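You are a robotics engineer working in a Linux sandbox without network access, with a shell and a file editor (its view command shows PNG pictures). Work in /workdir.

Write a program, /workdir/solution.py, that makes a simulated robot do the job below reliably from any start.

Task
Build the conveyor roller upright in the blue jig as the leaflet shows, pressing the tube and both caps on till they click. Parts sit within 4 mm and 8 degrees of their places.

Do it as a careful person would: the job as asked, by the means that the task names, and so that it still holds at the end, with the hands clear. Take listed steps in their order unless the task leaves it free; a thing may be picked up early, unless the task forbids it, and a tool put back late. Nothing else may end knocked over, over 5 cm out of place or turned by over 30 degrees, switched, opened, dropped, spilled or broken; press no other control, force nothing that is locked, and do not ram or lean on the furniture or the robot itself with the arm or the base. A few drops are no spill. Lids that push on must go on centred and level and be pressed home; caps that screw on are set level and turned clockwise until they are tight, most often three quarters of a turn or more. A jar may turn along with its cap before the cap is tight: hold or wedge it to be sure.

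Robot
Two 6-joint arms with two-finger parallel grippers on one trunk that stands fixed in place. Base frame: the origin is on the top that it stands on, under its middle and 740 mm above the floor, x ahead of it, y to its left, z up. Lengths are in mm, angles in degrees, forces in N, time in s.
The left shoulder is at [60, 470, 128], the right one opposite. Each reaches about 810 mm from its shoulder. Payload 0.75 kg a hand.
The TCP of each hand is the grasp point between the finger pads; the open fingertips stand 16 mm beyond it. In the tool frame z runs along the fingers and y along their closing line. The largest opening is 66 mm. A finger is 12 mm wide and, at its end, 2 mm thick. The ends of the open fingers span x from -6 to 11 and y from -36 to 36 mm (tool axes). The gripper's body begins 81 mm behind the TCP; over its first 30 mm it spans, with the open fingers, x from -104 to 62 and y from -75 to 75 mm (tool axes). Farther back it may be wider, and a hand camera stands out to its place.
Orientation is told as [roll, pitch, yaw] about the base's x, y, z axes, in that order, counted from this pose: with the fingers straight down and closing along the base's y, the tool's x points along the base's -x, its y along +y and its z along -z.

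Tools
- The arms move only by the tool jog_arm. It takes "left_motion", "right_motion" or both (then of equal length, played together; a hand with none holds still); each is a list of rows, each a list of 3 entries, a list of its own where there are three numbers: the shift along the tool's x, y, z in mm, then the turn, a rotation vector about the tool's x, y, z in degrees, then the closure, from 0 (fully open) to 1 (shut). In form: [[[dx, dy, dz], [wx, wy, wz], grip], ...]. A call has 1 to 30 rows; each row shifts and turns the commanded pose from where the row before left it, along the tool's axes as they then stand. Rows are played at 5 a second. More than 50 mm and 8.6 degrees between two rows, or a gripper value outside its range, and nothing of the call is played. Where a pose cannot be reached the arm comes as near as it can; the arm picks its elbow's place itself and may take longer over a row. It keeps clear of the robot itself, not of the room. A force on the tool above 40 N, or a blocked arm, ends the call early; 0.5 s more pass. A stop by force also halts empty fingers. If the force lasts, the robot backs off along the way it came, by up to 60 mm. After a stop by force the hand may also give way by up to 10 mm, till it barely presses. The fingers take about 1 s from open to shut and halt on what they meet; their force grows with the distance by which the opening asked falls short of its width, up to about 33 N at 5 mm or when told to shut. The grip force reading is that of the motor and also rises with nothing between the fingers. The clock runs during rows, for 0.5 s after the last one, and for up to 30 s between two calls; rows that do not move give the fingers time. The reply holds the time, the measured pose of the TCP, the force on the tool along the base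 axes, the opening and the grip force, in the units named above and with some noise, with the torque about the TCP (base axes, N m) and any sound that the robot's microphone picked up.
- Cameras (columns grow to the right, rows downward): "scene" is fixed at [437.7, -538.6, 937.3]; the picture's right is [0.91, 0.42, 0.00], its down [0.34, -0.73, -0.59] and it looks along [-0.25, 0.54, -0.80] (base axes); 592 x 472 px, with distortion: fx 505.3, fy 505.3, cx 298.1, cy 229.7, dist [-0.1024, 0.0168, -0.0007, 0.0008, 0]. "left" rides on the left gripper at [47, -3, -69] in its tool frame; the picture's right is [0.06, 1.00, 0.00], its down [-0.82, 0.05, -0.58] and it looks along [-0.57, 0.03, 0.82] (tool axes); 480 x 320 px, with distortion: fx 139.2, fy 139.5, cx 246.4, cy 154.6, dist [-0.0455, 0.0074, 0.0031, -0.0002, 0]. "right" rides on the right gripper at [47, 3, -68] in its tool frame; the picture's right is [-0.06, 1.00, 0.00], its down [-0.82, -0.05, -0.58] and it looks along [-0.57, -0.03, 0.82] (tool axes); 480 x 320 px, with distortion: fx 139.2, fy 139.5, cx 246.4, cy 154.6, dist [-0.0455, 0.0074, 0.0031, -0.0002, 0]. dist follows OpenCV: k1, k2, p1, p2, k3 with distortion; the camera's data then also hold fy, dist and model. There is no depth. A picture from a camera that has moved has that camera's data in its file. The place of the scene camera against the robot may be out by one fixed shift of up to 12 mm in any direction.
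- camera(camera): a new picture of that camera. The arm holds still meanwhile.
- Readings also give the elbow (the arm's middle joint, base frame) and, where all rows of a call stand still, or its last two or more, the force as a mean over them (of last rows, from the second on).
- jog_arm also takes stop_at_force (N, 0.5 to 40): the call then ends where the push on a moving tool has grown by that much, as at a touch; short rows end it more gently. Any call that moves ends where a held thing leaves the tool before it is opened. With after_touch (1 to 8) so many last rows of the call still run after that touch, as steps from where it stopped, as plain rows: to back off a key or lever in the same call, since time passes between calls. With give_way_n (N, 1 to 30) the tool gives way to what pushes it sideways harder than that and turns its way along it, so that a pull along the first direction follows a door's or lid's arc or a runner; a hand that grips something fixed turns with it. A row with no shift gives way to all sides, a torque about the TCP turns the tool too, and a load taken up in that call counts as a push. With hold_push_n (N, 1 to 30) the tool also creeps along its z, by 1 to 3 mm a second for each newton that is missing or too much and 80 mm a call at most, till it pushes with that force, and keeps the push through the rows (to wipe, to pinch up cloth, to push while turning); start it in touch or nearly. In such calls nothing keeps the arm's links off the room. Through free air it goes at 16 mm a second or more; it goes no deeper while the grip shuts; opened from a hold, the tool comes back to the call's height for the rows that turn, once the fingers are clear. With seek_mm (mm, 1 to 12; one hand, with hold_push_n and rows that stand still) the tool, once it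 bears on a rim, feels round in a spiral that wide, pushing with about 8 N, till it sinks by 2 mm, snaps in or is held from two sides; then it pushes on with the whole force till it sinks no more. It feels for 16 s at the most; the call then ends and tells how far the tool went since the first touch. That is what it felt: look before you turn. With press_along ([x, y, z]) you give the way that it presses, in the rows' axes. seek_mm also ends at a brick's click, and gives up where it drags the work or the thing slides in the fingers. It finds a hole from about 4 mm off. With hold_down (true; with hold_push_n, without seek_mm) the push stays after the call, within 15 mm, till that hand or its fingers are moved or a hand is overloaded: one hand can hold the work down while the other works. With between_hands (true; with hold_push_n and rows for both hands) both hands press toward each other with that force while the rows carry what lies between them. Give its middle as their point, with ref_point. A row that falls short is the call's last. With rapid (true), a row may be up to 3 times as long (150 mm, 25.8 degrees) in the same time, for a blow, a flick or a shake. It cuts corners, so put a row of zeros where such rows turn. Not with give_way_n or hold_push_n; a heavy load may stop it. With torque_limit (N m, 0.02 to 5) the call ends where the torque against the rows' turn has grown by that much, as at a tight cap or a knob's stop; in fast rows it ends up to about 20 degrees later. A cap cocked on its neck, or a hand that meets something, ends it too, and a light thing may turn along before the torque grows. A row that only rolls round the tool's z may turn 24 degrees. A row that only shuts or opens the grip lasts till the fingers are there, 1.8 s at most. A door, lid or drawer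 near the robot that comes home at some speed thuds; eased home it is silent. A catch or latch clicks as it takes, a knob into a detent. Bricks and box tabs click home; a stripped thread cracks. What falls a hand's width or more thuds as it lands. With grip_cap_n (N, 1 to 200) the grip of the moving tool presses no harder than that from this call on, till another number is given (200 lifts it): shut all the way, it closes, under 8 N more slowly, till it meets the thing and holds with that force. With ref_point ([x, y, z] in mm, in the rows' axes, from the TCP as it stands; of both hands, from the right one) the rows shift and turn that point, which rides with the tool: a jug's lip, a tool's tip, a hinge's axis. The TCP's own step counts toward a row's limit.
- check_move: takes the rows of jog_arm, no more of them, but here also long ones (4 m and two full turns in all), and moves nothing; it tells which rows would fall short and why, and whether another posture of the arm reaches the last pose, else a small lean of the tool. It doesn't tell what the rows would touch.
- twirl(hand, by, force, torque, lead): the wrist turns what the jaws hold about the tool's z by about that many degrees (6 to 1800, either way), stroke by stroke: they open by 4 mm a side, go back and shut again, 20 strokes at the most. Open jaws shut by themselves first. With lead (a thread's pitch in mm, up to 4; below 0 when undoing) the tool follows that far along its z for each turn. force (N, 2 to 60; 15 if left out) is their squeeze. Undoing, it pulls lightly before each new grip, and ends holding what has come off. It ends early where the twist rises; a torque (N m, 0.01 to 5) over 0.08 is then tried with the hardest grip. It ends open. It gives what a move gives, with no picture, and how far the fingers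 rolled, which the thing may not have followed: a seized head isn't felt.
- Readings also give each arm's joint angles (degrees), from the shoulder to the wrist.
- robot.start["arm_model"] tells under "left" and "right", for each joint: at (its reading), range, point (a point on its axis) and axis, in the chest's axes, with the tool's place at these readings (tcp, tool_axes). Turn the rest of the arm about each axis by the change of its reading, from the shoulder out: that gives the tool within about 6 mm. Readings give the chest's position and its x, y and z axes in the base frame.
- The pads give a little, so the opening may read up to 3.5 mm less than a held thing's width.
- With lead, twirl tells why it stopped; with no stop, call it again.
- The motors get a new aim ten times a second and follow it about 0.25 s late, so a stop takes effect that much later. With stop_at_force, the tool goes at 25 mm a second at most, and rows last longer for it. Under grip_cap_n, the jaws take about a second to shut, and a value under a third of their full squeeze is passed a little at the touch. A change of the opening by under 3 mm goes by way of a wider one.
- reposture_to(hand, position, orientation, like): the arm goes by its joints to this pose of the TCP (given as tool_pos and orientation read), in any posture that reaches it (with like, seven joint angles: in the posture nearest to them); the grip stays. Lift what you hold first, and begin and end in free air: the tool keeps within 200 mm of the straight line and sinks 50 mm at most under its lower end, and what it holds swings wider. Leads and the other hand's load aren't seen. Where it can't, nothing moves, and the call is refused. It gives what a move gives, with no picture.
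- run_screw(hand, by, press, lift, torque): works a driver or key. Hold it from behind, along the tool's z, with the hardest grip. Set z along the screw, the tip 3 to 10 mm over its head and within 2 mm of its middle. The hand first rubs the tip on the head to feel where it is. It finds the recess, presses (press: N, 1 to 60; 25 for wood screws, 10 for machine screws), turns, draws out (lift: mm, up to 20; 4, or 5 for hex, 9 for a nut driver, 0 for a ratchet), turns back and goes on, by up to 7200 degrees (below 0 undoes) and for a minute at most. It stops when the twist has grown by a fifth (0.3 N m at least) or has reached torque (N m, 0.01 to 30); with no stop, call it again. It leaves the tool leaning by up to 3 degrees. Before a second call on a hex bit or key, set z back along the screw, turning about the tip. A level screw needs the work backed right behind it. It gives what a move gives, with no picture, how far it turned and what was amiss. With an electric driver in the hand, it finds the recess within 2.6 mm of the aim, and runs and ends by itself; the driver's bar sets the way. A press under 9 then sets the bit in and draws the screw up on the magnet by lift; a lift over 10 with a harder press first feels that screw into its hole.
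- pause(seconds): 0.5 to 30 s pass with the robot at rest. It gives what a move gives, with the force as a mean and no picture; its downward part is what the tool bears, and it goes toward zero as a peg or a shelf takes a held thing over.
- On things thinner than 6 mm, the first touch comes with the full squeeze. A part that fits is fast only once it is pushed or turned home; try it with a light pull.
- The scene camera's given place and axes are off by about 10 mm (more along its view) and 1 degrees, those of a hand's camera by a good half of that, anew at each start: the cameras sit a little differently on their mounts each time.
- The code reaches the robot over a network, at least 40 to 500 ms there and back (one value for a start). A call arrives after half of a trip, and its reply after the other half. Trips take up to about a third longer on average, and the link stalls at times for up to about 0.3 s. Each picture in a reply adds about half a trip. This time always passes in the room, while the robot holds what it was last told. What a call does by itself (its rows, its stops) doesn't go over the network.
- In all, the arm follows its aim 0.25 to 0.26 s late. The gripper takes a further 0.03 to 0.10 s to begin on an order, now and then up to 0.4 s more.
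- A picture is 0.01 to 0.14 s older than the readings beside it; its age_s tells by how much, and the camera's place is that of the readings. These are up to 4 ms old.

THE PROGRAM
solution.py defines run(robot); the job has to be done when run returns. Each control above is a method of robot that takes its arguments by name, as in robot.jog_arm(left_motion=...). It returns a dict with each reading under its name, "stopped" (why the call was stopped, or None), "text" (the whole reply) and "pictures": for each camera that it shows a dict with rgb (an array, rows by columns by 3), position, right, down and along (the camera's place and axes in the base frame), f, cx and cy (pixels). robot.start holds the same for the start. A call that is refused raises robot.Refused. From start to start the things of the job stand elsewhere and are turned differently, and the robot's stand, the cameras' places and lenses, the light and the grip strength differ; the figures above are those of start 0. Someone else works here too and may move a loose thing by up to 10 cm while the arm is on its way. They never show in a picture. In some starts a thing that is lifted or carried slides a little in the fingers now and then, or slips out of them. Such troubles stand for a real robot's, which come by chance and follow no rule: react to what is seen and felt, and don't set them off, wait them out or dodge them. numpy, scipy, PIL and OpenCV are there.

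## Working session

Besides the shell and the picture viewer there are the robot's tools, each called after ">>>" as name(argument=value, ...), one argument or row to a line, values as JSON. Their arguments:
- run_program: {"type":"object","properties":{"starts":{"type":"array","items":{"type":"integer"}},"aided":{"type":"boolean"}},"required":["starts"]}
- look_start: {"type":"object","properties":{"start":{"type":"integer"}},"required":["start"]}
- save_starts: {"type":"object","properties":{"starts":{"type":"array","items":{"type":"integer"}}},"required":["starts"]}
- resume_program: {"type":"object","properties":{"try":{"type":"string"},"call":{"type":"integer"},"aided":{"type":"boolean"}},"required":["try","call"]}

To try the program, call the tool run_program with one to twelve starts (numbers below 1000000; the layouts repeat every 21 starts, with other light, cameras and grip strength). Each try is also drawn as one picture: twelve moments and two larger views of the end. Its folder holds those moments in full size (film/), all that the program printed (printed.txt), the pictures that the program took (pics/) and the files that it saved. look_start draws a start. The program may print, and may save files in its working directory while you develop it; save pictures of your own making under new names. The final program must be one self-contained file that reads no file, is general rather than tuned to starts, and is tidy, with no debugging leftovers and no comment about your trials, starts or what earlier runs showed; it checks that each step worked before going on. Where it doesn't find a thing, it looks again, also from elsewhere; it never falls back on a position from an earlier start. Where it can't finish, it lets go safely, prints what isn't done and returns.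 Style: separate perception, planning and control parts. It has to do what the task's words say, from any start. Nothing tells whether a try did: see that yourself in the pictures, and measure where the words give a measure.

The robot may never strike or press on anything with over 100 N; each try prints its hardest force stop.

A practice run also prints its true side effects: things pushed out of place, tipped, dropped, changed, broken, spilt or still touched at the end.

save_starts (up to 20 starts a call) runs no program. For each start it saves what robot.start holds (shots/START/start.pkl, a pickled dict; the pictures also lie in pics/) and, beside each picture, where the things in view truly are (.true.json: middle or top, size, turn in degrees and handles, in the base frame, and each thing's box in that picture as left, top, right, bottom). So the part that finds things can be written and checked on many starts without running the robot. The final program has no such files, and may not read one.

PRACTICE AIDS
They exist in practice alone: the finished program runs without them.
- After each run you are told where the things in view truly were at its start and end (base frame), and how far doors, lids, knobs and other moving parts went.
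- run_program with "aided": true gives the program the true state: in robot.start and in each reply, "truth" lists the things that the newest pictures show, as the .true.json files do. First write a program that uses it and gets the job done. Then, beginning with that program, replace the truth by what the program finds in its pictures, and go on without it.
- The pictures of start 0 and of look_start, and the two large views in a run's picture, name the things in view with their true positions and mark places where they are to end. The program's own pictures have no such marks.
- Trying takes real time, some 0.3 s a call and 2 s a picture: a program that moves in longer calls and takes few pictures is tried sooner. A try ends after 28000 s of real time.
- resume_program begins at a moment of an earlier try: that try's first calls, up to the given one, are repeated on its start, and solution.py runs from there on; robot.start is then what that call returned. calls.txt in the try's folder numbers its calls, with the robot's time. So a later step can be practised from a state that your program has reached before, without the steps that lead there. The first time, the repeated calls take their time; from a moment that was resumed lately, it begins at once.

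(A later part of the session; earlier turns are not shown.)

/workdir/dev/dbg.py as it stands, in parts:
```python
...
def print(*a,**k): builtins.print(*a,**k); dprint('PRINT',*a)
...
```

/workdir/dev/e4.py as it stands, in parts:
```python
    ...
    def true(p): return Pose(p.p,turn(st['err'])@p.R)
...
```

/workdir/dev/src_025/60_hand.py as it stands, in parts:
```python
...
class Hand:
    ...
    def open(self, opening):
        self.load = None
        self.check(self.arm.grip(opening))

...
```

```bash
cd /workdir/dev; cat src/70_job.py
```

```text
# ---------------------------------------------------------------------------------------------
# The job
# ---------------------------------------------------------------------------------------------

SIDES = {"left": -1, "right": 1}                     # the way that each arm swings toward the middle
LOOKOUTS = ((290, 0), (290, 40), (290, 80))          # distance from the shoulder, and bearing toward the middle
MORE_LOOKOUTS = ((400, 60), (400, 30), (400, 0), (240, -30))
LOOKOUT_HEIGHT = 330.0


class Attempts:
    """What has been tried in vain on one part."""

    def __init__(self):
        self.stances = []            # in which it couldn't be gripped, put on or seen
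        self.mirages = []            # places where it seemed to be, and wasn't
        self.deliveries = 0          # in its present grip
        self.searches = 0            # that found nothing on the bench
        self.disturbed = False       # whether it may have fallen over since it was last seen closely


class Job:
    STEPS = 30      # allowed for each part; three do when all goes well

    def __init__(self, robot):
        self.link, self.cell = Link(robot), Cell()
        self.hands = {side: Hand(self.link, side) for side in SIDES}
        self.side = "left"           # the hand at work; the other one is parked
        self.pictures = []           # of the survey, as Colours
        self.stack = None            # the stack as a Target, while the hand is at it
        self.jigs = {}               # side: where that arm last measured the jig
        self.move = None
        self.tried = Attempts()
        self.unheard = 0             # latches that were given up on

    @property
    def hand(self):
        return self.hands[self.side]

    @property
    def open_latches(self):
        return sum(part.clicks for part in self.cell.mounted) - self.link.snaps + self.link.pops - self.unheard

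    # Getting about

    def lookout(self, side, radius=290, bearing=0):
        return self.hands[side].arm.kin.stance(vec(radius, SIDES[side] * bearing, LOOKOUT_HEIGHT, 0, 0))

    def planner(self, side, slack=1.0):
        other = next(s for s in SIDES if s != side)
        kin = self.hands[other].arm.kin
        elbow, wrist, tool = kin.links(kin.joints(pose_of(self.lookout(other))))
        rods = [(kin.shoulder, elbow, 35), (elbow, wrist, 35), (wrist, tool.p - 90 * tool.axis, 100)]
        return Planner(side, self.hands[side].arm.kin, self.hands[side].eye.skew, rods, self.cell, slack)

    def planners(self, slack=1.0):
        return [self.planner(side, slack) for side in SIDES]

    def travel(self, goal):
        hand, self.stack = self.hand, None
        bodies = self.cell.surroundings() + self.cell.stack()
        legs = self.planner(self.side).route(stance_of(hand.pose), goal, hand.arm.opening, bodies, hand.bulk)
        if legs is None:
            raise Mishap("there is no clear way")
        hand.follow(legs)

    def park(self):
        if norm(self.hand.pose.p - self.lookout(self.side)[:3]) > 25:
            self.travel(self.lookout(self.side))

    def switch_to(self, side):
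        if side != self.side:
            self.park()
            self.side = side

    def back_off(self):
        """After a mishap: lets go of what is on the stack already, and goes straight up."""
        hand = self.hand
        if hand.load and self.stack and hand.is_through(self.stack, hand.load.part.gates[0]):
            return hand.let_go(OVER_STACK)
        hand.relax()
        if not hand.load:
            hand.open(MAX_OPENING)
        lowest = hand.pose.apply(hand.bulk)[:, 2].min() if hand.load else hand.pose.p[2] - 16
        room = self.planner(self.side).headroom(stance_of(hand.pose), hand.arm.opening, hand.bulk)
        hand.rise(np.clip(OVER_STACK - 16 - lowest, 0, room))

    # Finding things

    def scene_view(self):
        return View(self.link.picture("scene"))

    def tour(self, side, lookouts):
        """Takes a picture from each of the lookouts, which are above everything on the bench, and parks the hand."""
        hand, views = self.hands[side], []
        for lookout in lookouts + (None,):
            ends = hand.arm.kin.polar(np.array([stance_of(hand.pose), self.lookout(side, *lookout or ())]))
            hand.follow([hand.arm.kin.stance(np.linspace(*ends, 30))])
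            if lookout:
                views.append(hand.look())
        return views

    def survey(self):
        views, cell = [], self.cell
        for hand in self.hands.values():
            hand.open(MAX_OPENING)
        for lookouts in (LOOKOUTS, MORE_LOOKOUTS):
            for side in SIDES:
                views += self.tour(side, lookouts)
            calibrated = [hand.eye.calibrate([v for v in views if v.eye is hand.eye]) for hand in self.hands.values()]
            self.pictures = [colours_of(view) for view in views + [self.scene_view()]]
            found = spot_all(self.pictures)
            if all(calibrated) and len(found) > len(PARTS):
                break
        if JIG not in found:
            raise Mishap("the blue jig wasn't found")
        cell.jig, cell.holder = found[JIG], found.get(HOLDER)
        cell.loose = {part: found[part.shape] for part in PARTS if part.shape in found}
        if cell.holder:
            cell.loose[PARTS[0]] = cell.holder.shifted(HOLDER_FLOOR * UP)
        leaflet, likeness = spot_leaflet(self.pictures)
        cell.leaflet = leaflet if likeness > SURE else None

    def on_bench(self, places):
        around = places[:, None] + circle(45, 0, 8)[0]
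        return np.max([p.at(p.pixels(around), BENCH) for p in self.pictures], 0).mean(1) > 0.8

    def views_all_round(self):
        yield [self.hand.look()]
        self.park()
        yield [self.scene_view()] + self.tour(self.side, LOOKOUTS)
        for lookouts in (LOOKOUTS, MORE_LOOKOUTS):
            for side in SIDES:
                if (side, lookouts) != (self.side, LOOKOUTS):
                    yield self.tour(side, lookouts)

    def search(self, part):
        """Looks for a part whose place isn't known: on the bench from ever more places, then in the holder and on the stack."""
        cell, tried, sightings = self.cell, self.tried, []
        hiders = cell.surroundings() + cell.stack() + [(part.shape, cell.jig.shifted(part.seat * UP))]
        for views in self.views_all_round():
            for view in views:
                sightings += spot_lost(colours_of(view, hiders), part.shape, cell.surroundings() + cell.stack(), tried.mirages)
            best = agreed(sightings)
            if best and best.score > PLAIN ** 3:
                break
        if best and best.score > SURE ** 3:
            cell.loose[part], tried.disturbed = best.pose, True
            return
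        tried.searches, tried.disturbed = tried.searches + 1, False
        if tried.searches % 3 == 0:
            tried.mirages.clear()
        if part.shape is SPINDLE and cell.holder and tried.searches % 2:
            cell.loose[part] = cell.holder.shifted(HOLDER_FLOOR * UP)
        else:
            self.look_over_stack(part)

    def examine(self, part):
        """Takes two close looks at a part that may have fallen over, to see how it rests."""
        cell, tried, pictures = self.cell, self.tried, []
        place = part.shape.middle(cell.loose[part]) * vec(1, 1, 0)
        options = {planner.side: planner.viewpoints(part, place, tried.stances) for planner in self.planners()}
        side = min(options, key=lambda side: options[side][1])
        stances, cost = options[side]
        tried.stances.append(stances[0])
        if np.isfinite(cost):
            self.switch_to(side)
            self.hand.open(MAX_OPENING)
            for stance in stances:
                self.travel(stance)
                pictures.append(colours_of(self.hand.look(), cell.stack()))
        pose = pictures and recognise(pictures, part.shape, place)
        if not pose:
            self.lose(part)
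        tried.stances.pop()
        cell.loose[part], tried.disturbed = part.shape.grounded(pose), False

    def lose(self, part):
        self.tried.mirages.append(part.shape.middle(self.cell.loose.pop(part)))
        raise Mishap(f"the {part.name} isn't where it seemed to be")

    def notice_moves(self, picture, parts, sought):
        """Follows those of the standing parts that someone has moved. Returns whether there were any."""
        cell, moved = self.cell, False
        for part in parts:
            pose = cell.loose[part]
            if part.shape is not SPINDLE and pose.stands and not spot_near(picture, part.shape, standing(), pose.p, 25):
                sighting = spot_near(picture, part.shape, standing(), pose.p, 140, cell.surroundings(part) + cell.stack())
                if sighting and (part is sought or sighting.score > 0.65):
                    cell.loose[part], moved = sighting.pose, True
        return moved

    def find_again(self, part, expected):
        """From above where the part is expected: the target to grasp, or None if things have been moved."""
        cell, middle = self.cell, part.shape.middle(expected)
        picture = colours_of(self.hand.look(), cell.stack())
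        if part.shape is SPINDLE and expected.stands:
            sighting = spot_near(picture, HOLDER, standing(range(0, 180, 10)), middle, 30)
            holder = sighting.pose if sighting else cell.holder
            bodies = [(HOLDER, holder), (SPINDLE, holder.shifted(HOLDER_FLOOR * UP))]
        else:
            sighting = spot_near(picture, part.shape, [part.shape.resting(expected.R)], middle, 30)
            bodies = [(part.shape, sighting.pose if sighting else expected)]
        target = Target(self.hand.eye, bodies, 4 if sighting else 8)
        found = target.update(picture.view, key=part.shape)
        if found:
            cell.loose[part] = target.last_pose.shifted(-target.bodies[0][0].bottom(target.base) * UP)
        if self.notice_moves(picture, [other for other in cell.loose if other is not part or not found], part):
            return None
        if not found:
            del cell.loose[part]
            raise Mishap(f"the {part.name} isn't where it was")
        return target

    # Handling a part

    def fetch(self, part):
        tried = self.tried
        moves = (next_move(self.planners(slack), part, self.on_bench, tried.stances) for slack in (1.0, 0.2))
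        self.move = move = next(filter(None, moves), None)
        if move is None:
            del self.cell.loose[part]
            raise Mishap(f"the {part.name} can't be reached")
        self.switch_to(move.side)
        hand = self.hand
        hand.open(wide_for(part))
        tried.stances.append(move.stance)
        self.travel(raised(move.stance, hover_rise(part, move.pose)))
        target = self.find_again(part, move.pose)
        if target:
            hand.grasp(part, target, *move.stance[3:])
        tried.stances.pop()
        if hand.load:
            tried.deliveries, tried.mirages = 0, []
            hand.lift()

    def put_down(self, part):
        """Sets the load on the bench, so that it can best be taken on from there."""
        hand, options = self.hand, []
        planner, slants, along = self.planner(self.side, slack=0.5), vec(hand.load.slant), hand.load.pose.local(PADS)[2]
        for rest in rests_for(self.planners(), part, hand.pose.p, self.on_bench):
            (stance,), (cost,) = planner.holds(part, rest.pose, slants, along, self.tried.stances)
            options.append((cost + rest.onward, stance))
        cost, stance = min(options, key=lambda option: option[0], default=(np.inf, None))
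        if not np.isfinite(cost):
            raise Mishap(f"there is no place to put the {part.name} down")
        self.tried.stances.append(stance)
        self.travel(raised(stance, 40))
        hand.load.update(hand.look())
        self.cell.loose[part], self.tried.disturbed = hand.set_down(), True
        self.tried.stances.pop()

    def visit_stack(self, stance):
        """Goes to a stance over the jig and begins to measure the stack afresh."""
        self.travel(stance)
        known = self.jigs.get(self.side)
        self.stack = Target(self.hand.eye, self.cell.stack(known), 4 if known else 7)

    def deliver(self, part):
        hand, tried = self.hand, self.tried
        self.cell.loose.pop(part, None)
        if not self.move.direct:
            return self.put_down(part)
        (yaw,), (cost,) = self.planner(self.side, slack=0).mounts(part, [hand.load.slant], tried.stances)
        tried.deliveries += 1
        if part.shape is not SPINDLE and (tried.deliveries > 3 or not np.isfinite(cost)):
            return self.put_down(part)
        if not np.isfinite(cost):
            raise Mishap(f"the {part.name} can't be put on as it is held")
        foot = self.jigs.get(self.side, self.cell.jig).p + (part.entry + APPROACH + 4) * UP
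        tried.stances.append(stance_of(hand.holding(foot, yaw)))
        self.visit_stack(stance_of(hand.holding(foot + peep_shift(part, yaw, hand.load.slant), yaw)))
        hand.watch(self.stack, part.gates[0])
        hand.peep(self.stack, yaw)
        self.jigs[self.side] = self.stack.base
        self.put_on(yaw)

    def put_on(self, yaw):
        self.hand.thread(self.stack, yaw)
        self.hand.push_home(self.stack)
        self.hand.let_go(OVER_STACK)

    def look_over_stack(self, part):
        """Takes an empty hand over the stack, in a stance in which it could press the part."""
        leans = SLANTS[MOUNTABLE]
        options = [(cost, planner.side, yaw, lean) for planner in self.planners()
                   for lean, yaw, cost in zip(leans, *planner.mounts(part, leans, self.tried.stances))]
        _, side, yaw, lean = min(options)
        self.switch_to(side)
        stance = gripping(part, self.jigs.get(side, self.cell.jig), yaw, lean)
        stance[2] = OVER_STACK + 8
        self.tried.stances.append(stance)
        self.hand.open(wide_for(part))
        self.visit_stack(stance)

    def inspect(self, part):
        """From over the stack: sees whether the part is at its seat, and takes it on if it is stuck higher up."""
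        hand, stack, self.stack = self.hand, self.stack, None
        stack.add((part.shape, stack.base.shifted((part.seat + 2) * UP)), lean=1.0, rise=6)
        view = hand.watch(stack, part.shape)
        if not shows_colour(view, part.shape, stack.last_pose):
            raise Mishap(f"the {part.name} isn't on the stack")
        if part.shape is PULLEY or stack.last_pose.p[2] - stack.base.p[2] - part.seat < 8:
            self.cell.mounted.append(part)
            return
        print(f"The {part.name} isn't at its seat; taking it further down.")
        yaw, lean = stance_of(hand.pose)[3:]
        try:
            hand.grasp(part, stack, yaw, lean)
        finally:
            stack.remove_last()
            self.stack = stack
        self.put_on(yaw)

    def press_again(self, part):
        print(f"A latch is open; pressing the {part.name} again.")
        self.look_over_stack(part)
        hand, stack = self.hand, self.stack
        hand.watch(stack, stack.last_shape)
        hand.grasp(part, stack, *stance_of(hand.pose)[3:])
        hand.push_home(stack)
        hand.let_go(OVER_STACK)

    # The order of things

    def advance(self, part):
        """Takes the next step toward getting the part to its seat."""
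        if self.hand.load:
            self.deliver(part)
        elif part.clicks and self.open_latches < 0:      # one more has snapped shut than the mounted parts have
            self.cell.mounted.append(part)
        elif part in self.cell.loose and self.tried.disturbed:
            self.examine(part)
        elif part in self.cell.loose:
            self.fetch(part)
        elif self.stack:
            self.inspect(part)
        else:
            self.search(part)

    def attempt(self, step, part):
        try:
            step(part)
        except Mishap as mishap:
            print(f"Trying again: {mishap}.")
            self.safely(self.back_off)

    def mount(self, part):
        """Gets the part to its seat, and then presses till every latch so far has been heard to hold."""
        self.tried, snaps = Attempts(), self.link.snaps
        for _ in range(self.STEPS):
            if part not in self.cell.mounted:
                self.attempt(self.advance, part)
        if part not in self.cell.mounted:
            raise Mishap(f"the {part.name} couldn't be mounted")
        self.tried, pressed = Attempts(), []
        while self.open_latches > 0 and len(pressed) < 6:
            silent = part.clicks and self.link.snaps == snaps and len(pressed) < 3
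            pressed.append(part if silent else min((p for p in self.cell.mounted if p.clicks), key=pressed.count))
            self.attempt(self.press_again, pressed[-1])
        self.unheard += self.open_latches

    @staticmethod
    def safely(step, *arguments):
        try:
            step(*arguments)
        except Mishap as mishap:
            print(f"Going on, though {mishap}.")

    def clear_hands(self):
        if self.hand.load:
            self.safely(self.put_down, self.hand.load.part)
        self.safely(self.park)
        if self.hand.load:
            self.safely(self.hand.set_down)
            self.safely(self.park)

    def build(self):
        try:
            self.survey()
            for part in PARTS:
                self.mount(part)
        except Mishap as mishap:
            left = [part.name for part in PARTS if part not in self.cell.mounted]
            print(f"Giving up, as {mishap}. Not mounted: {', '.join(left)}.")
        else:
            print("The roller is built" + (", but not every latch was heard to hold." if self.unheard > 0 else "."))
        if self.cell.jig:
            self.clear_hands()


def run(robot):
    Job(robot).build()
```

```bash
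cd /workdir/dev; cat dbg.py; echo ------; cat drop.py; echo -----; cat d_five.py; echo ----; cat t31.py; echo ----; cat off.py; ls; ls ../runs | tail -30
```

```text
# ======================= debug instrumentation (not part of the program) =======================
import pickle, builtins, time as _time, traceback, sys as _sys
from PIL import Image, ImageDraw
np.set_printoptions(precision=1, suppress=True, linewidth=220)
_dbg=open('debug.txt','w'); LOG=[]; TRUTH={}; _N=[0]; _T0=_time.time(); _JOB=[]; _FITS=[]
def dprint(*a,**k): builtins.print(*a,**k,file=_dbg,flush=True)
def print(*a,**k): builtins.print(*a,**k); dprint('PRINT',*a)
KEY=dict(zip(PARTS,('steel','black','roller','yellow','red')))
def _truth(r):
    for t in r.get('truth') or []: TRUTH[t['name'].split()[0]]=t
def _tr(part):
    t=TRUTH.get(KEY[part]); return t and (t['centre'],t['tilt'])
class _Robot:
    def __init__(s,r): s._r=r; s.start=r.start; s.Refused=r.Refused; s.calls=0; _truth(r.start)
    def __getattr__(s,n):
        def call(**k):
            r=getattr(s._r,n)(**k); s.calls+=1; _truth(r)
            if n=='camera': _N[0]+=1; LOG.append(('pic',_N[0],k['camera'],r))
            if r.get('stopped') and 'left the tool' in r['stopped']: dprint('   !!SLIP at',r['left_tool_pos'],r['right_tool_pos'])
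            if r.get('stopped') or r.get('heard'): dprint('   !!',n,'call',s.calls,'t',r.get('time'),'stopped',r.get('stopped'),'heard',r.get('heard'))
            ex={a:b for a,b in r.items() if not a.startswith(('left_','right_','chest','left joints','right joints')) and a not in('text','truth','pictures','time','stopped','heard','taken')}
            ex.pop('stops so far',0)
            if ex and not r.get('stopped'): dprint('   !!extra',n,ex)
            return r
        return call
def _overlay(fit,name,z=3):
    view=fit.scene(fit.x)[0][0]; tr=[t for t in fit.traces(range(fit.fitted)) if t.picture==0]; box=(140,0,350,230)
    im=Image.fromarray((255*(view.rgb/255.)**.7).astype(np.uint8)).crop(box); im=im.resize((int(im.width*z),int(im.height*z)),Image.BICUBIC); d=ImageDraw.Draw(im)
    for t in tr:
        for u,v in (t.pixels+.5-box[:2])*z: d.ellipse([u-.6,v-.6,u+.6,v+.6],fill=[(255,0,255),(0,255,255),(255,255,0),(255,128,0),(255,0,0),(0,255,0)][t.body%6])
    im.save(f'ov_{_N[0]:03d}_{name}.jpg',quality=88)
def _wrap(cls,name,before=None,after=None):
    f=getattr(cls,name)
    def g(self,*a,**k):
        c=before(self,*a,**k) if before else None
        r=f(self,*a,**k)
        if after: after(self,r,c,*a,**k)
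        return r
    setattr(cls,name,g)
def _fa(s,r,c,*a,**k):
    _FITS.append(r); who=[_sys._getframe(i).f_locals.get('self') for i in (2,3)]
    if len(_FITS)<3 and not any(f.name=='recognise' for f in traceback.extract_stack()): _overlay(r,''.join(type(w).__name__[0] for w in who if w)+str(len(_FITS)))
_wrap(Fit,'solve',after=_fa)
def _tb(s,view,load=None,key=None):
    _FITS.clear(); LOG.append(('target',_N[0],pickle.dumps(dict(bodies=[(_SN[sh],p.p,p.R) for sh,p in s.bodies],cov=s.covariance,last=s.last and (s.last.p,s.last.R),skew=s.eye.skew.R,mount=(s.eye.mount.p,s.eye.mount.R),nominal=(s.eye.nominal.p,s.eye.nominal.R),opening=view.fingers.half*2,load=load and (load.part.name,load.pose.p,load.pose.R),key=key and _SN[key]))))
_SN={globals()[n]:n for n in 'JIG HOLDER SPINDLE PULLEY TUBE BEARING_CAP SPINDLE_CAP'.split()}
def _ta(s,r,c,view,load=None,key=None):
    if any(f.name=='recognise' for f in traceback.extract_stack()):
        if r and s.fit.share>.5: dprint(f'      hyp pic{_N[0]} merit {s.fit.merit:.0f} share {s.fit.share:.2f}',s.bodies[0][0].middle(s.base),s.base.axis)
        return
    for f in _FITS: dprint(f'  pic{_N[0]} target',r,'d',f.x[:3],'yaw %.1f'%f.x[3],'dskew',f.x[4:7],'own',f.x[10:],'sup',(100*f.support).astype(int),f.shown,'skew',rotvec(s.eye.skew.R),'base',s.base.p)
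_wrap(Target,'update',_tb,_ta)
def _lb(s,view):
    _FITS.clear(); LOG.append(('load',_N[0],(s.part.name,s.pose.p,s.pose.R,view.eye.mount.p,view.eye.mount.R,view.fingers.half*2)))
def _la(s,r,c,view):
    dprint(f'  pic{_N[0]} load',r,*[(f.x,int(100*f.support[0]),int(f.shown[0])) for f in _FITS[:2]],[round(float(f.merit)) for f in _FITS],'H',s.pose.p,'slant %.1f'%s.slant,'truth',_tr(s.part))
_wrap(Load,'update',_lb,_la)
_wrap(Eye,'calibrate',after=lambda s,r,c,v:dprint('mount',s.mount.p,rotvec(s.nominal.R.T@s.mount.R),_FITS[-1].support))
def _ga(s,r,c,*poses,**k):
    g=poses[-1]; p=s.pose; who=_sys._getframe(2).f_code.co_name
    dprint(f'      {who} t{s.arm.reply["time"]} c{s.link.robot.calls} p',p.p,'err',p.p-g.p,rotvec(p.R@g.R.T),'F',np.array(s.arm.reply[s.arm.side+'_contact_force']),'w',s.arm.opening,*(('foot',(p@s.load.pose).p) if s.load else ()))
_wrap(Hand,'go',after=_ga)
def _mb(s,*a,**k): return s.kin.joints(s.pose),s.kin.joints(s.sent),s.reply['time']
_wrap(Arm,'move',_mb,lambda s,r,c,goals,*a,**k:LOG.append(('move',s.side,c,s.kin.joints(goals[-1]),s.kin.joints(s.sent),s.kin.joints(s.pose),s.reply['time'],k,r,s.friction.middle)))
def _pa(s,r,c,poses,*a,**k):
    if _sys._getframe(2).f_code.co_name=='push_home': dprint(f'      press c{s.link.robot.calls} p',s.pose.p,'F',np.array(s.reply[s.side+'_contact_force']),'w',s.opening)
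_wrap(Arm,'play',after=_pa)
_wrap(Arm,'grip',after=lambda s,r,c,o:dprint('   grip',o,'->',s.opening,s.reply[s.side+'_grip_force']))
for _n in ('grasp','peep','enter','feel_in','push_home','let_go','set_down','swing_up'):
    if hasattr(Hand,_n): _wrap(Hand,_n,before=lambda s,*a,_n=_n,**k:dprint(' -',_n,s.load and _tr(s.load.part)))
for _n in ('fetch','deliver','inspect','search','put_down','look_over_stack','press_again','examine'):
    if hasattr(Job,_n): _wrap(Job,_n,before=lambda s,part,*a,_n=_n,**k:dprint('==',_n,part.name,s.side,'real %.0f'%(_time.time()-_T0),'truth',_tr(part)))
_nm=next_move
def next_move(planners,part,*a):
    cell=planners[0].cell; m=_nm(planners,part,*a); dprint('  plan',m and (m.side,round(float(m.cost),1),m.stance,m.direct),'pose',cell.loose[part].p,cell.loose[part].axis); return m
def _sa(s,r,c):
    c=s.cell; dprint('survey jig',c.jig.p,'leaflet',c.leaflet and (c.leaflet.p,round(float(azimuth(c.leaflet.R[:,0])))),'skews',[rotvec(h.eye.skew.R) for h in s.hands.values()])
    for p,q in c.loose.items(): dprint('   ',p.name,q.p,_tr(p))
_wrap(Job,'survey',after=_sa)
_run=run
def run(robot):
    try: _run(_Robot(robot))
    except Exception as e: dprint(traceback.format_exc()); builtins.print('CRASH',repr(e))
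    finally:
        dprint('END real %.0f cpu %.0f'%(_time.time()-_T0,_time.process_time())); pickle.dump(LOG,open('log.pkl','wb'))
------


# ---- deliberate drops (practice only)
import zlib
_deliver=Job.deliver
def _drop(s,part):
    if _DROPS.get(part.name,0)>0:
        _DROPS[part.name]-=1
        rng=np.random.default_rng(zlib.crc32((part.name+str(s.link.start['right_joint angles'])+str(s.link.start['pictures']['scene']['position'])).encode()))
        hand=s.hand; st=stance_of(hand.pose); pl=s.planner(s.side); s.cell.loose.pop(part,None)
        for _ in range(200):
            g=st+np.r_[rng.uniform(-90,90,2),rng.uniform(30,140),rng.uniform(-40,40),0]; g[4]=hand.load.slant+rng.choice([-1,1])*rng.uniform(25,60)
            if pl.cost(g[None],66,s.cell.surroundings()+s.cell.stack())<30 and s.on_bench(vec(*g[:2],0)[None])[0]: break
        else: return _deliver(s,part)
        s.travel(g); dprint('   !!DROP at',g); hand.arm.grip(66); hand.arm.play([],rest=10); hand.check(None) if 0 else None
        hand.load=None; raise Mishap('dropped on purpose')
    return _deliver(s,part)
Job.deliver=_drop
-----

_DROPS={'spindle':1,'pulley':1,'tube':1,'yellow cap':1,'red cap':1}
----
# survey sightings of one shape in a logged run
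from rp import *
S0=pickle.load(open('/workdir/shots/0/start.pkl','rb'))
def survey_views(run):
    log=pickle.load(open(f'/workdir/runs/{run}/log.pkl','rb')); pics=[e for e in log if e[0]=='pic']; eyes={}; views=[]
    for _,n,cam,r in pics:
        if cam=='scene': views.append(View(r['pictures'][cam])); break
        if cam not in eyes: eyes[cam]=Eye(S0['pictures'][cam],readpose(S0,cam))
        views.append(eyes[cam].view(r['pictures'][cam],66.))
    for e in eyes.values(): e.calibrate([v for v in views if v.eye is e])
    truth={}
    for e in pics[:7]:
        for t in e[3].get('truth') or []: truth.setdefault(t['name'].split()[0],t['centre'])
    return views,truth
if __name__=='__main__':
    views,truth=survey_views(sys.argv[1]); shape=G[sys.argv[2]]; ims=[]; print(truth)
    for i,v in enumerate(views):
        c=colours_of(v); im=Image.fromarray(v.rgb); d=ImageDraw.Draw(im)
        for s in c.spot(shape,attitudes_of(shape),in_work_area,most=3):
            print(i,s.place,'%.2f %.1f'%(s.score,s.error)); u,w=c.pixels(s.place); d.ellipse([u-14,w-14,u+14,w+14],outline=(255,0,255)); d.text((u+15,w),'%.2f'%s.score,fill=(255,0,255))
        ims.append(np.array(im.resize((592,400))))
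    mont(ims,'/tmp/m.png',3,1)
----
import glob,pickle,json,sys,time
for f in sorted(glob.glob('/workdir/dev/src/[1-4]*.py')): exec(compile(open(f).read(),f,'exec'))
from PIL import Image, ImageDraw
from mont import mont
np.set_printoptions(precision=2, suppress=True, linewidth=200)
def readpose(r,side): return Pose(r[side+'_tool_pos'],Rotation.from_euler('xyz',r[side+'_orientation'],degrees=True).as_matrix()@FINGERS_DOWN)
def overlay(fit,i=0,box=None,z=3,size=110):
    tr=[t for t in fit.traces() if t[0]==i]; view=fit.scene(fit.x)[i][0]
    if box is None:
        P=tr[0][5]; c=(P.max(0)+P.min(0))/2 if len(P) else view.middle; box=np.r_[c-size/2,c+size/2].round().astype(int)
    im=Image.fromarray((255*(view.rgb/255.)**.7).astype(np.uint8)).crop(tuple(box)); im=im.resize((int(im.width*z),int(im.height*z)),Image.BICUBIC); d=ImageDraw.Draw(im)
    for t in tr:
        for u,v in (t[5]+.5-box[:2])*z: d.ellipse([u-.6,v-.6,u+.6,v+.6],fill=[(255,0,255),(0,255,255),(255,255,0),(255,128,0)][t[1]%4])
    return np.array(im)
base.py
d_all.py
d_five.py
d_sp.py
data.py
dbg.py
dims.py
drop.py
e1.py
e2.py
e3.py
e4.py
e5.py
ed.py
fstat.py
kin.py
layouts.pkl
mk.sh
mont.py
off.py
rp.py
src
src_012
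src_013
src_021
src_024
src_025
src_old
t1.py
t10.py
t11.py
t12.py
t13.py
t14.py
t15.py
t16.py
t17.py
t18.py
t19.py
t2.py
t20.py
t21.py
t22.py
t23.py
t24.py
t25.py
t26.py
t27.py
t28.py
t29.py
t3.py
t30.py
t31.py
t4.py
t5.py
t6.py
t7.py
t8.py
t9.py
vis0.py
023_start10
023_start3
024_start1
024_start12
024_start3
024_start4
028_start40
028_start41
028_start42
028_start43
028_start44
028_start45
028_start46
028_start47
028_start48
028_start49
028_start50
028_start51
029_start52
029_start53
029_start54
029_start55
029_start56
029_start57
029_start58
029_start59
029_start60
029_start61
029_start62
029_start63
```

```bash
cd /workdir/dev; cat rp.py; cat mont.py; ls ../runs | tr '\n' ' '; echo; grep -n "PRINT\|^==\|^survey\|^    [a-z]" ../runs/029_start53/debug.txt | head -60
```

```text
# replay helpers for logged target updates
from off import *
import off
G=vars(off)
def states(run):
    log=pickle.load(open(f'/workdir/runs/{run}/log.pkl','rb')); pics={e[1]:e for e in log if e[0]=='pic'}
    for e in log:
        if e[0]=='target':
            _,n,cam,r=pics[e[1]]; yield n,pickle.loads(e[2]),r['pictures'][cam],r
def build(st,pic):
    eye=Eye.__new__(Eye); eye.nominal=Pose(*st['nominal']); eye.mount=Pose(*st['mount']); eye.skew=Pose(R=st['skew']); eye.skews=[]
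    t=Target.__new__(Target); t.eye=eye; t.bodies=[(G[n],Pose(p,R)) for n,p,R in st['bodies']]; t.covariance=st['cov']; t.last=st['last'] and Pose(*st['last'])
    load=st['load'] and Load(next(p for p in PARTS if p.name==st['load'][0]),Pose(*st['load'][1:]))
    return t,eye.view(pic,st['opening']),load,st['key'] and G[st['key']]
FITS=[]
_s=Fit.solve
def solve(self,*a,**k):
    r=_s(self,*a,**k); FITS.append(r); return r
Fit.solve=solve
def keypoint(t,view,key):
    shape=key or t.bodies[-1][0]
    return (view.reading@t.eye.skew).local(t.top_of(shape))
def draw(fit,box=(140,0,350,230),z=3):
    view=fit.scene(fit.x)[0][0]; tr=[t for t in fit.traces(range(fit.fitted)) if t.picture==0]
    im=Image.fromarray((255*(view.rgb/255.)**.7).astype(np.uint8)).crop(box); im=im.resize((int(im.width*z),int(im.height*z)),Image.BICUBIC); d=ImageDraw.Draw(im)
    for t in tr:
        for u,v in (t.pixels+.5-box[:2])*z: d.ellipse([u-.6,v-.6,u+.6,v+.6],fill=[(255,0,255),(0,255,255),(255,255,0),(255,128,0),(255,0,0),(0,255,0)][t.body%6])
    return np.array(im)
import sys,glob,os
from PIL import Image, ImageDraw
def mont(files,out,cols=4,scale=1.0,crop=None):
    ims=[]
    for f in files:
        im=Image.open(f).convert('RGB') if isinstance(f,str) else Image.fromarray(f)
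        if crop: im=im.crop(crop)
        if scale!=1: im=im.resize((int(im.width*scale),int(im.height*scale)),Image.BICUBIC)
        if isinstance(f,str): ImageDraw.Draw(im).text((3,3),os.path.basename(f),fill=(255,255,0))
        ims.append(im)
    w=max(i.width for i in ims);h=max(i.height for i in ims)
    W=Image.new('RGB',(w*min(cols,len(ims)),h*((len(ims)+cols-1)//cols)))
    for j,im in enumerate(ims): W.paste(im,((j%cols)*w,(j//cols)*h))
    W.save(out)
if __name__=='__main__':
    mont(sys.argv[4:],sys.argv[1],int(sys.argv[2]),float(sys.argv[3]))
003_start1 004_start1 005_start1 006_start1 006_start4 007_start1 008_start0 008_start1 008_start10 008_start11 008_start2 008_start3 008_start4 008_start5 008_start6 008_start7 008_start8 008_start9 009_start12 009_start13 009_start14 009_start15 009_start16 009_start17 009_start18 009_start19 009_start20 010_start0 010_start1 011_start0 011_start1 012_start0 012_start1 012_start13 012_start2 013_start10 013_start11 013_start12 013_start14 013_start2 013_start3 013_start4 013_start5 013_start6 013_start7 013_start8 013_start9 014_start2 015_start9 016_start2 017_start9 018_start2 019_start2 020_start9 021_start11 021_start12 021_start2 021_start6 021_start7 021_start8 022_start10 022_start12 022_start3 022_start4 023_start1 023_start10 023_start3 024_start1 024_start12 024_start3 024_start4 028_start40 028_start41 028_start42 028_start43 028_start44 028_start45 028_start46 028_start47 028_start48 028_start49 028_start50 028_start51 029_start52 029_start53 029_start54 029_start55 029_start56 029_start57 029_start58 029_start59 029_start60 029_start61 029_start62 029_start63 
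13:survey jig [120.3 -11.4   0. ] leaflet (array([-215.,   -5.,    0.]), 90) skews [array([-1.5,  2.1,  1.8]), array([-0. ,  1.2, -0.9])]
14:    pulley [  75.2 -207.8    0. ] ([80.0, -209.0, 23.0], 0)
15:    tube [229.1 184.4   0. ] ([233.0, 184.0, 50.0], 0)
16:    yellow cap [ 38.3 294.8   0. ] ([45.0, 299.0, 14.0], 0)
17:    red cap [109.  127.8   0. ] ([116.0, 128.0, 10.0], 0)
18:    spindle [ -41.6 -260.     6. ] ([70.0, -310.0, 104.0], 0)
19:== fetch spindle left real 85 truth ([70.0, -310.0, 104.0], 0)
25:PRINT Trying again: the spindle isn't where it was.
29:== search spindle right real 113 truth ([70.0, -310.0, 104.0], 0)
35:== examine spindle right real 166 truth ([70.0, -310.0, 104.0], 0)
39:PRINT Trying again: the spindle isn't where it seemed to be.
43:== search spindle left real 188 truth ([70.0, -310.0, 104.0], 0)
49:== examine spindle left real 226 truth ([70.0, -310.0, 104.0], 0)
54:PRINT Trying again: the spindle isn't where it seemed to be.
58:== search spindle right real 248 truth ([70.0, -310.0, 104.0], 0)
64:== examine spindle right real 292 truth ([70.0, -310.0, 104.0], 0)
68:PRINT Trying again: the spindle isn't where it seemed to be.
72:== search spindle right real 310 truth ([70.0, -310.0, 104.0], 0)
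78:== examine spindle right real 344 truth ([70.0, -310.0, 104.0], 0)
82:PRINT Trying again: the spindle isn't where it seemed to be.
86:== search spindle right real 362 truth ([70.0, -310.0, 104.0], 0)
92:== examine spindle right real 393 truth ([70.0, -310.0, 104.0], 0)
96:PRINT Trying again: the spindle isn't where it seemed to be.
100:== search spindle right real 412 truth ([70.0, -310.0, 104.0], 0)
110:== examine spindle right real 476 truth ([70.0, -310.0, 104.0], 0)
114:PRINT Trying again: the spindle isn't where it seemed to be.
118:== search spindle right real 491 truth ([70.0, -310.0, 104.0], 0)
128:== examine spindle right real 561 truth ([70.0, -310.0, 104.0], 0)
132:PRINT Trying again: the spindle isn't where it seemed to be.
136:== search spindle right real 575 truth ([70.0, -310.0, 104.0], 0)
146:== examine spindle right real 625 truth ([70.0, -310.0, 104.0], 0)
150:PRINT Trying again: the spindle isn't where it seemed to be.
154:== search spindle left real 640 truth ([70.0, -310.0, 104.0], 0)
160:== examine spindle left real 668 truth ([70.0, -310.0, 104.0], 0)
164:PRINT Trying again: the spindle isn't where it seemed to be.
168:== search spindle left real 687 truth ([70.0, -310.0, 104.0], 0)
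183:== examine spindle left real 767 truth ([70.0, -310.0, 104.0], 0)
187:PRINT Trying again: the spindle isn't where it seemed to be.
191:== search spindle right real 778 truth ([67.0, -314.0, 104.0], 3)
197:== examine spindle right real 805 truth ([67.0, -314.0, 104.0], 3)
201:PRINT Trying again: the spindle isn't where it seemed to be.
205:== search spindle left real 826 truth ([67.0, -314.0, 104.0], 3)
211:== examine spindle left real 864 truth ([67.0, -314.0, 104.0], 3)
215:PRINT Trying again: the spindle isn't where it seemed to be.
219:== search spindle left real 883 truth ([67.0, -314.0, 104.0], 3)
239:== examine spindle left real 989 truth ([67.0, -314.0, 104.0], 3)
244:PRINT Trying again: the spindle isn't where it seemed to be.
248:== search spindle right real 1004 truth ([67.0, -314.0, 104.0], 3)
258:== examine spindle right real 1048 truth ([67.0, -314.0, 104.0], 3)
262:PRINT Trying again: the spindle isn't where it seemed to be.
266:== search spindle left real 1060 truth ([67.0, -314.0, 104.0], 3)
286:PRINT Giving up, as the spindle couldn't be mounted. Not mounted: spindle, pulley, tube, yellow cap, red cap.
```

```bash
cd /workdir/dev; for s in 55 59 63; do echo "## $s"; grep -n "PRINT\|^==\|^survey\|^    [a-z]\|!!" ../runs/029_start$s/debug.txt | cut -c1-220 | head -50; done
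```

```text
## 55
13:survey jig [127.5  40.6   0. ] leaflet (array([-190.,   40.,    0.]), 83) skews [array([-1.4,  1. ,  2.4]), array([-6.2, -2. , -0.1])]
14:    pulley [ 123.3 -179.2    0. ] ([119.0, -182.0, 23.0], 0)
15:    tube [326.4 133.1   0. ] ([325.0, 128.0, 50.0], 0)
16:    yellow cap [232.3 210.8   0. ] ([231.0, 207.0, 14.0], 0)
17:    red cap [ 223.9 -164.7    0. ] ([221.0, -167.0, 10.0], 0)
18:    spindle [  74.3 -257.8    6. ] ([70.0, -260.0, 104.0], 0)
19:== fetch spindle left real 99 truth ([70.0, -260.0, 104.0], 0)
53:== deliver spindle right real 144 truth ([70.0, -259.0, 198.0], 0)
88:== inspect spindle right real 180 truth ([124.0, 40.0, 110.0], 1)
90:== fetch pulley right real 182 truth ([119.0, -182.0, 23.0], 0)
101:PRINT Trying again: the camera doesn't show what was expected.
105:== fetch pulley right real 198 truth ([171.0, -117.0, 23.0], 0)
112:== fetch pulley right real 207 truth ([171.0, -117.0, 23.0], 0)
134:== deliver pulley left real 241 truth ([171.0, -118.0, 69.0], 0)
174:== inspect pulley left real 287 truth ([125.0, 40.0, 65.0], 0)
176:== fetch tube left real 289 truth ([325.0, 128.0, 50.0], 0)
196:== deliver tube left real 310 truth ([323.0, 126.0, 95.0], 0)
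247:   !! jog_arm call 204 t 264.2 stopped None heard snap
253:== fetch yellow cap left real 371 truth ([231.0, 207.0, 14.0], 0)
271:== deliver yellow cap left real 392 truth ([230.0, 208.0, 59.0], 0)
309:   !! jog_arm call 253 t 312.6 stopped None heard snap
315:== fetch red cap left real 438 truth ([221.0, -167.0, 10.0], 0)
338:== deliver red cap right real 463 truth ([218.0, -166.0, 56.0], 1)
366:   !! jog_arm call 298 t 368.0 stopped None heard snap
372:PRINT The roller is built.
## 59
13:survey jig [128.8  37.4   0. ] leaflet (array([-170.,  -55.,    0.]), 85) skews [array([2.4, 0.2, 1.6]), array([-4.6,  1. ,  3.7])]
14:    pulley [ 214.9 -316.5    0. ] ([212.0, -319.0, 23.0], 0)
15:    tube [122.7 153.9   0. ] ([122.0, 155.0, 50.0], 0)
16:    yellow cap [316.2 225.5   0. ] ([315.0, 224.0, 14.0], 0)
17:    red cap [ 274.4 -114.6    0. ] ([272.0, -115.0, 10.0], 0)
18:    spindle [  80.4 -255.5    6. ] ([70.0, -260.0, 104.0], 0)
19:== fetch spindle left real 93 truth ([70.0, -260.0, 104.0], 0)
51:== deliver spindle right real 138 truth ([68.0, -260.0, 197.0], 0)
120:== inspect spindle right real 209 truth ([124.0, 41.0, 110.0], 1)
122:== fetch pulley right real 210 truth ([212.0, -319.0, 23.0], 0)
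134:PRINT Trying again: the camera doesn't show what was expected.
138:== fetch pulley right real 230 truth ([265.0, -299.0, 23.0], 0)
145:== fetch pulley right real 237 truth ([265.0, -299.0, 23.0], 0)
170:== deliver pulley right real 260 truth ([263.0, -297.0, 67.0], 1)
207:== inspect pulley right real 303 truth ([125.0, 40.0, 65.0], 0)
210:== fetch tube right real 307 truth ([122.0, 155.0, 50.0], 0)
232:== deliver tube left real 338 truth ([120.0, 155.0, 96.0], 0)
281:   !! jog_arm call 222 t 274.3 stopped None heard snap
287:== fetch yellow cap left real 393 truth ([315.0, 224.0, 14.0], 0)
305:== deliver yellow cap left real 414 truth ([315.0, 223.0, 60.0], 0)
346:   !! jog_arm call 274 t 330.1 stopped None heard snap
352:== fetch red cap left real 467 truth ([272.0, -115.0, 10.0], 0)
375:== deliver red cap right real 495 truth ([271.0, -115.0, 58.0], 2)
401:   !! jog_arm call 318 t 385.8 stopped None heard snap
407:PRINT The roller is built.
## 63
13:survey jig [72.9 44.   0. ] leaflet (array([-215.,  155.,    0.]), 77) skews [array([-1.9,  0.5, -5.7]), array([ 0.3, -1. , -3.9])]
14:    pulley [ 193.9 -252.9    0. ] ([198.0, -257.0, 23.0], 0)
15:    tube [ 181.2 -144.9    0. ] ([184.0, -149.0, 50.0], 0)
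16:    yellow cap [141.5 120.8   0. ] ([143.0, 116.0, 14.0], 0)
17:    red cap [  90.  -246.7    0. ] ([94.0, -254.0, 10.0], 0)
18:    spindle [  19.2 -257.4    6. ] ([20.0, -260.0, 104.0], 0)
19:== fetch spindle left real 74 truth ([20.0, -260.0, 104.0], 0)
53:== deliver spindle right real 128 truth ([21.0, -259.0, 198.0], 1)
89:== inspect spindle right real 173 truth ([75.0, 40.0, 110.0], 0)
91:== fetch pulley right real 174 truth ([198.0, -257.0, 23.0], 0)
110:== deliver pulley right real 195 truth ([199.0, -257.0, 70.0], 0)
150:== inspect pulley right real 246 truth ([75.0, 40.0, 65.0], 0)
153:== fetch tube right real 249 truth ([184.0, -149.0, 50.0], 0)
176:== deliver tube left real 286 truth ([184.0, -148.0, 91.0], 0)
177:   !!SLIP at [166.5, -67.0, 277.3] [341.4, -467.8, 336.5]
178:   !! jog_arm call 147 t 211.3 stopped stopped in row 11 (left hand): the held thing left the tool; the commanded pose is now the measured one heard None
179:PRINT Trying again: the tube left the fingers.
183:== search tube left real 294 truth ([167.0, -111.0, 50.0], 0)
190:== examine tube left real 317 truth ([167.0, -111.0, 50.0], 0)
196:== fetch tube right real 331 truth ([167.0, -111.0, 50.0], 0)
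220:== deliver tube left real 363 truth ([167.0, -110.0, 90.0], 0)
266:   !! jog_arm call 229 t 331.8 stopped None heard snap
272:== fetch yellow cap left real 423 truth ([143.0, 116.0, 14.0], 0)
283:PRINT Trying again: the camera doesn't show what was expected.
287:== fetch yellow cap left real 440 truth ([82.0, 161.0, 14.0], 0)
294:PRINT Trying again: the yellow cap isn't where it was.
298:== search yellow cap left real 453 truth ([82.0, 161.0, 14.0], 0)
306:== examine yellow cap left real 474 truth ([82.0, 161.0, 14.0], 0)
325:== fetch yellow cap left real 513 truth ([82.0, 161.0, 14.0], 0)
343:== deliver yellow cap left real 540 truth ([83.0, 161.0, 58.0], 0)
383:   !! jog_arm call 317 t 473.2 stopped None heard snap
389:== fetch red cap left real 594 truth ([94.0, -254.0, 10.0], 0)
411:== deliver red cap right real 617 truth ([95.0, -253.0, 56.0], 0)
446:   !! jog_arm call 367 t 538.2 stopped None heard snap
452:PRINT The roller is built.
```

```bash
cd /workdir/dev; python t31.py 029_start53 HOLDER; python - <<'EOF'
import json,glob
d=json.load(open(sorted(glob.glob('/workdir/shots/100/pics/*scene*.true.json'))[0]))
for t in d if isinstance(d,list) else d['things']: print(t)
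EOF
```

```text
{'steel': [70.0, -310.0, 104.0], 'black': [80.0, -209.0, 23.0], 'roller': [233.0, 184.0, 50.0], 'yellow': [45.0, 299.0, 14.0], 'red': [116.0, 128.0, 10.0], 'leaflet': [-208.0, -4.0, 133.0]}
0 [501.44  19.1    0.  ] 0.21 25.5
1 [-102.5   -12.81    0.  ] 0.48 23.8
1 [ 114.06 -344.27    0.  ] 0.32 38.2
1 [  59.93 -342.55    0.  ] 0.28 39.1
2 [  52.33 -336.51    0.  ] 0.43 30.9
2 [-128.69   61.83    0.  ] 0.46 14.8
2 [-128.44  -28.11    0.  ] 0.43 17.4
3 [521.86 293.48   0.  ] 0.37 49.8
4 [-101.92   14.69    0.  ] 0.35 23.7
4 [ 30.   -33.57   0.  ] 0.29 17.4
5 [  70.66 -302.67    0.  ] 0.69 10.3
5 [-123.72 -184.95    0.  ] 0.48 13.0
5 [-126.26  -93.11    0.  ] 0.43 14.2
6 [  75.92 -282.49    0.  ] 0.57 79.8
6 [-128.25 -180.12    0.  ] 0.57 83.4
6 [-116.29   21.38    0.  ] 0.51 73.8
{'name': 'steel spindle', 'centre': [488.0, 375.0, 104.0], 'size': [12.0, 12.0, 195.0], 'yaw': -135.0, 'tilt': 0, 'foot_top_z': [6.0, 201.0], 'box': [289, 162, 293, 197]}
{'name': 'black drive pulley', 'centre': [341.0, 407.0, 23.0], 'size': [50.0, 50.0, 46.0], 'yaw': -68.0, 'tilt': 0, 'foot_top_z': [0.0, 46.0], 'box': [262, 205, 274, 218]}
{'name': 'roller tube', 'centre': [108.0, 95.0, 50.0], 'size': [50.0, 50.0, 100.0], 'yaw': 105.0, 'tilt': 0, 'foot_top_z': [0.0, 100.0], 'box': [302, 237, 315, 268]}
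{'name': 'yellow bearing cap', 'centre': [76.0, -169.0, 14.0], 'size': [50.0, 50.0, 28.0], 'yaw': -134.0, 'tilt': 0, 'foot_top_z': [0.0, 28.0], 'box': [365, 280, 379, 292]}
{'name': 'red spindle cap', 'centre': [519.0, 280.0, 10.0], 'size': [21.0, 21.0, 20.0], 'yaw': 104.0, 'tilt': 0, 'foot_top_z': [0.0, 20.0]}
```

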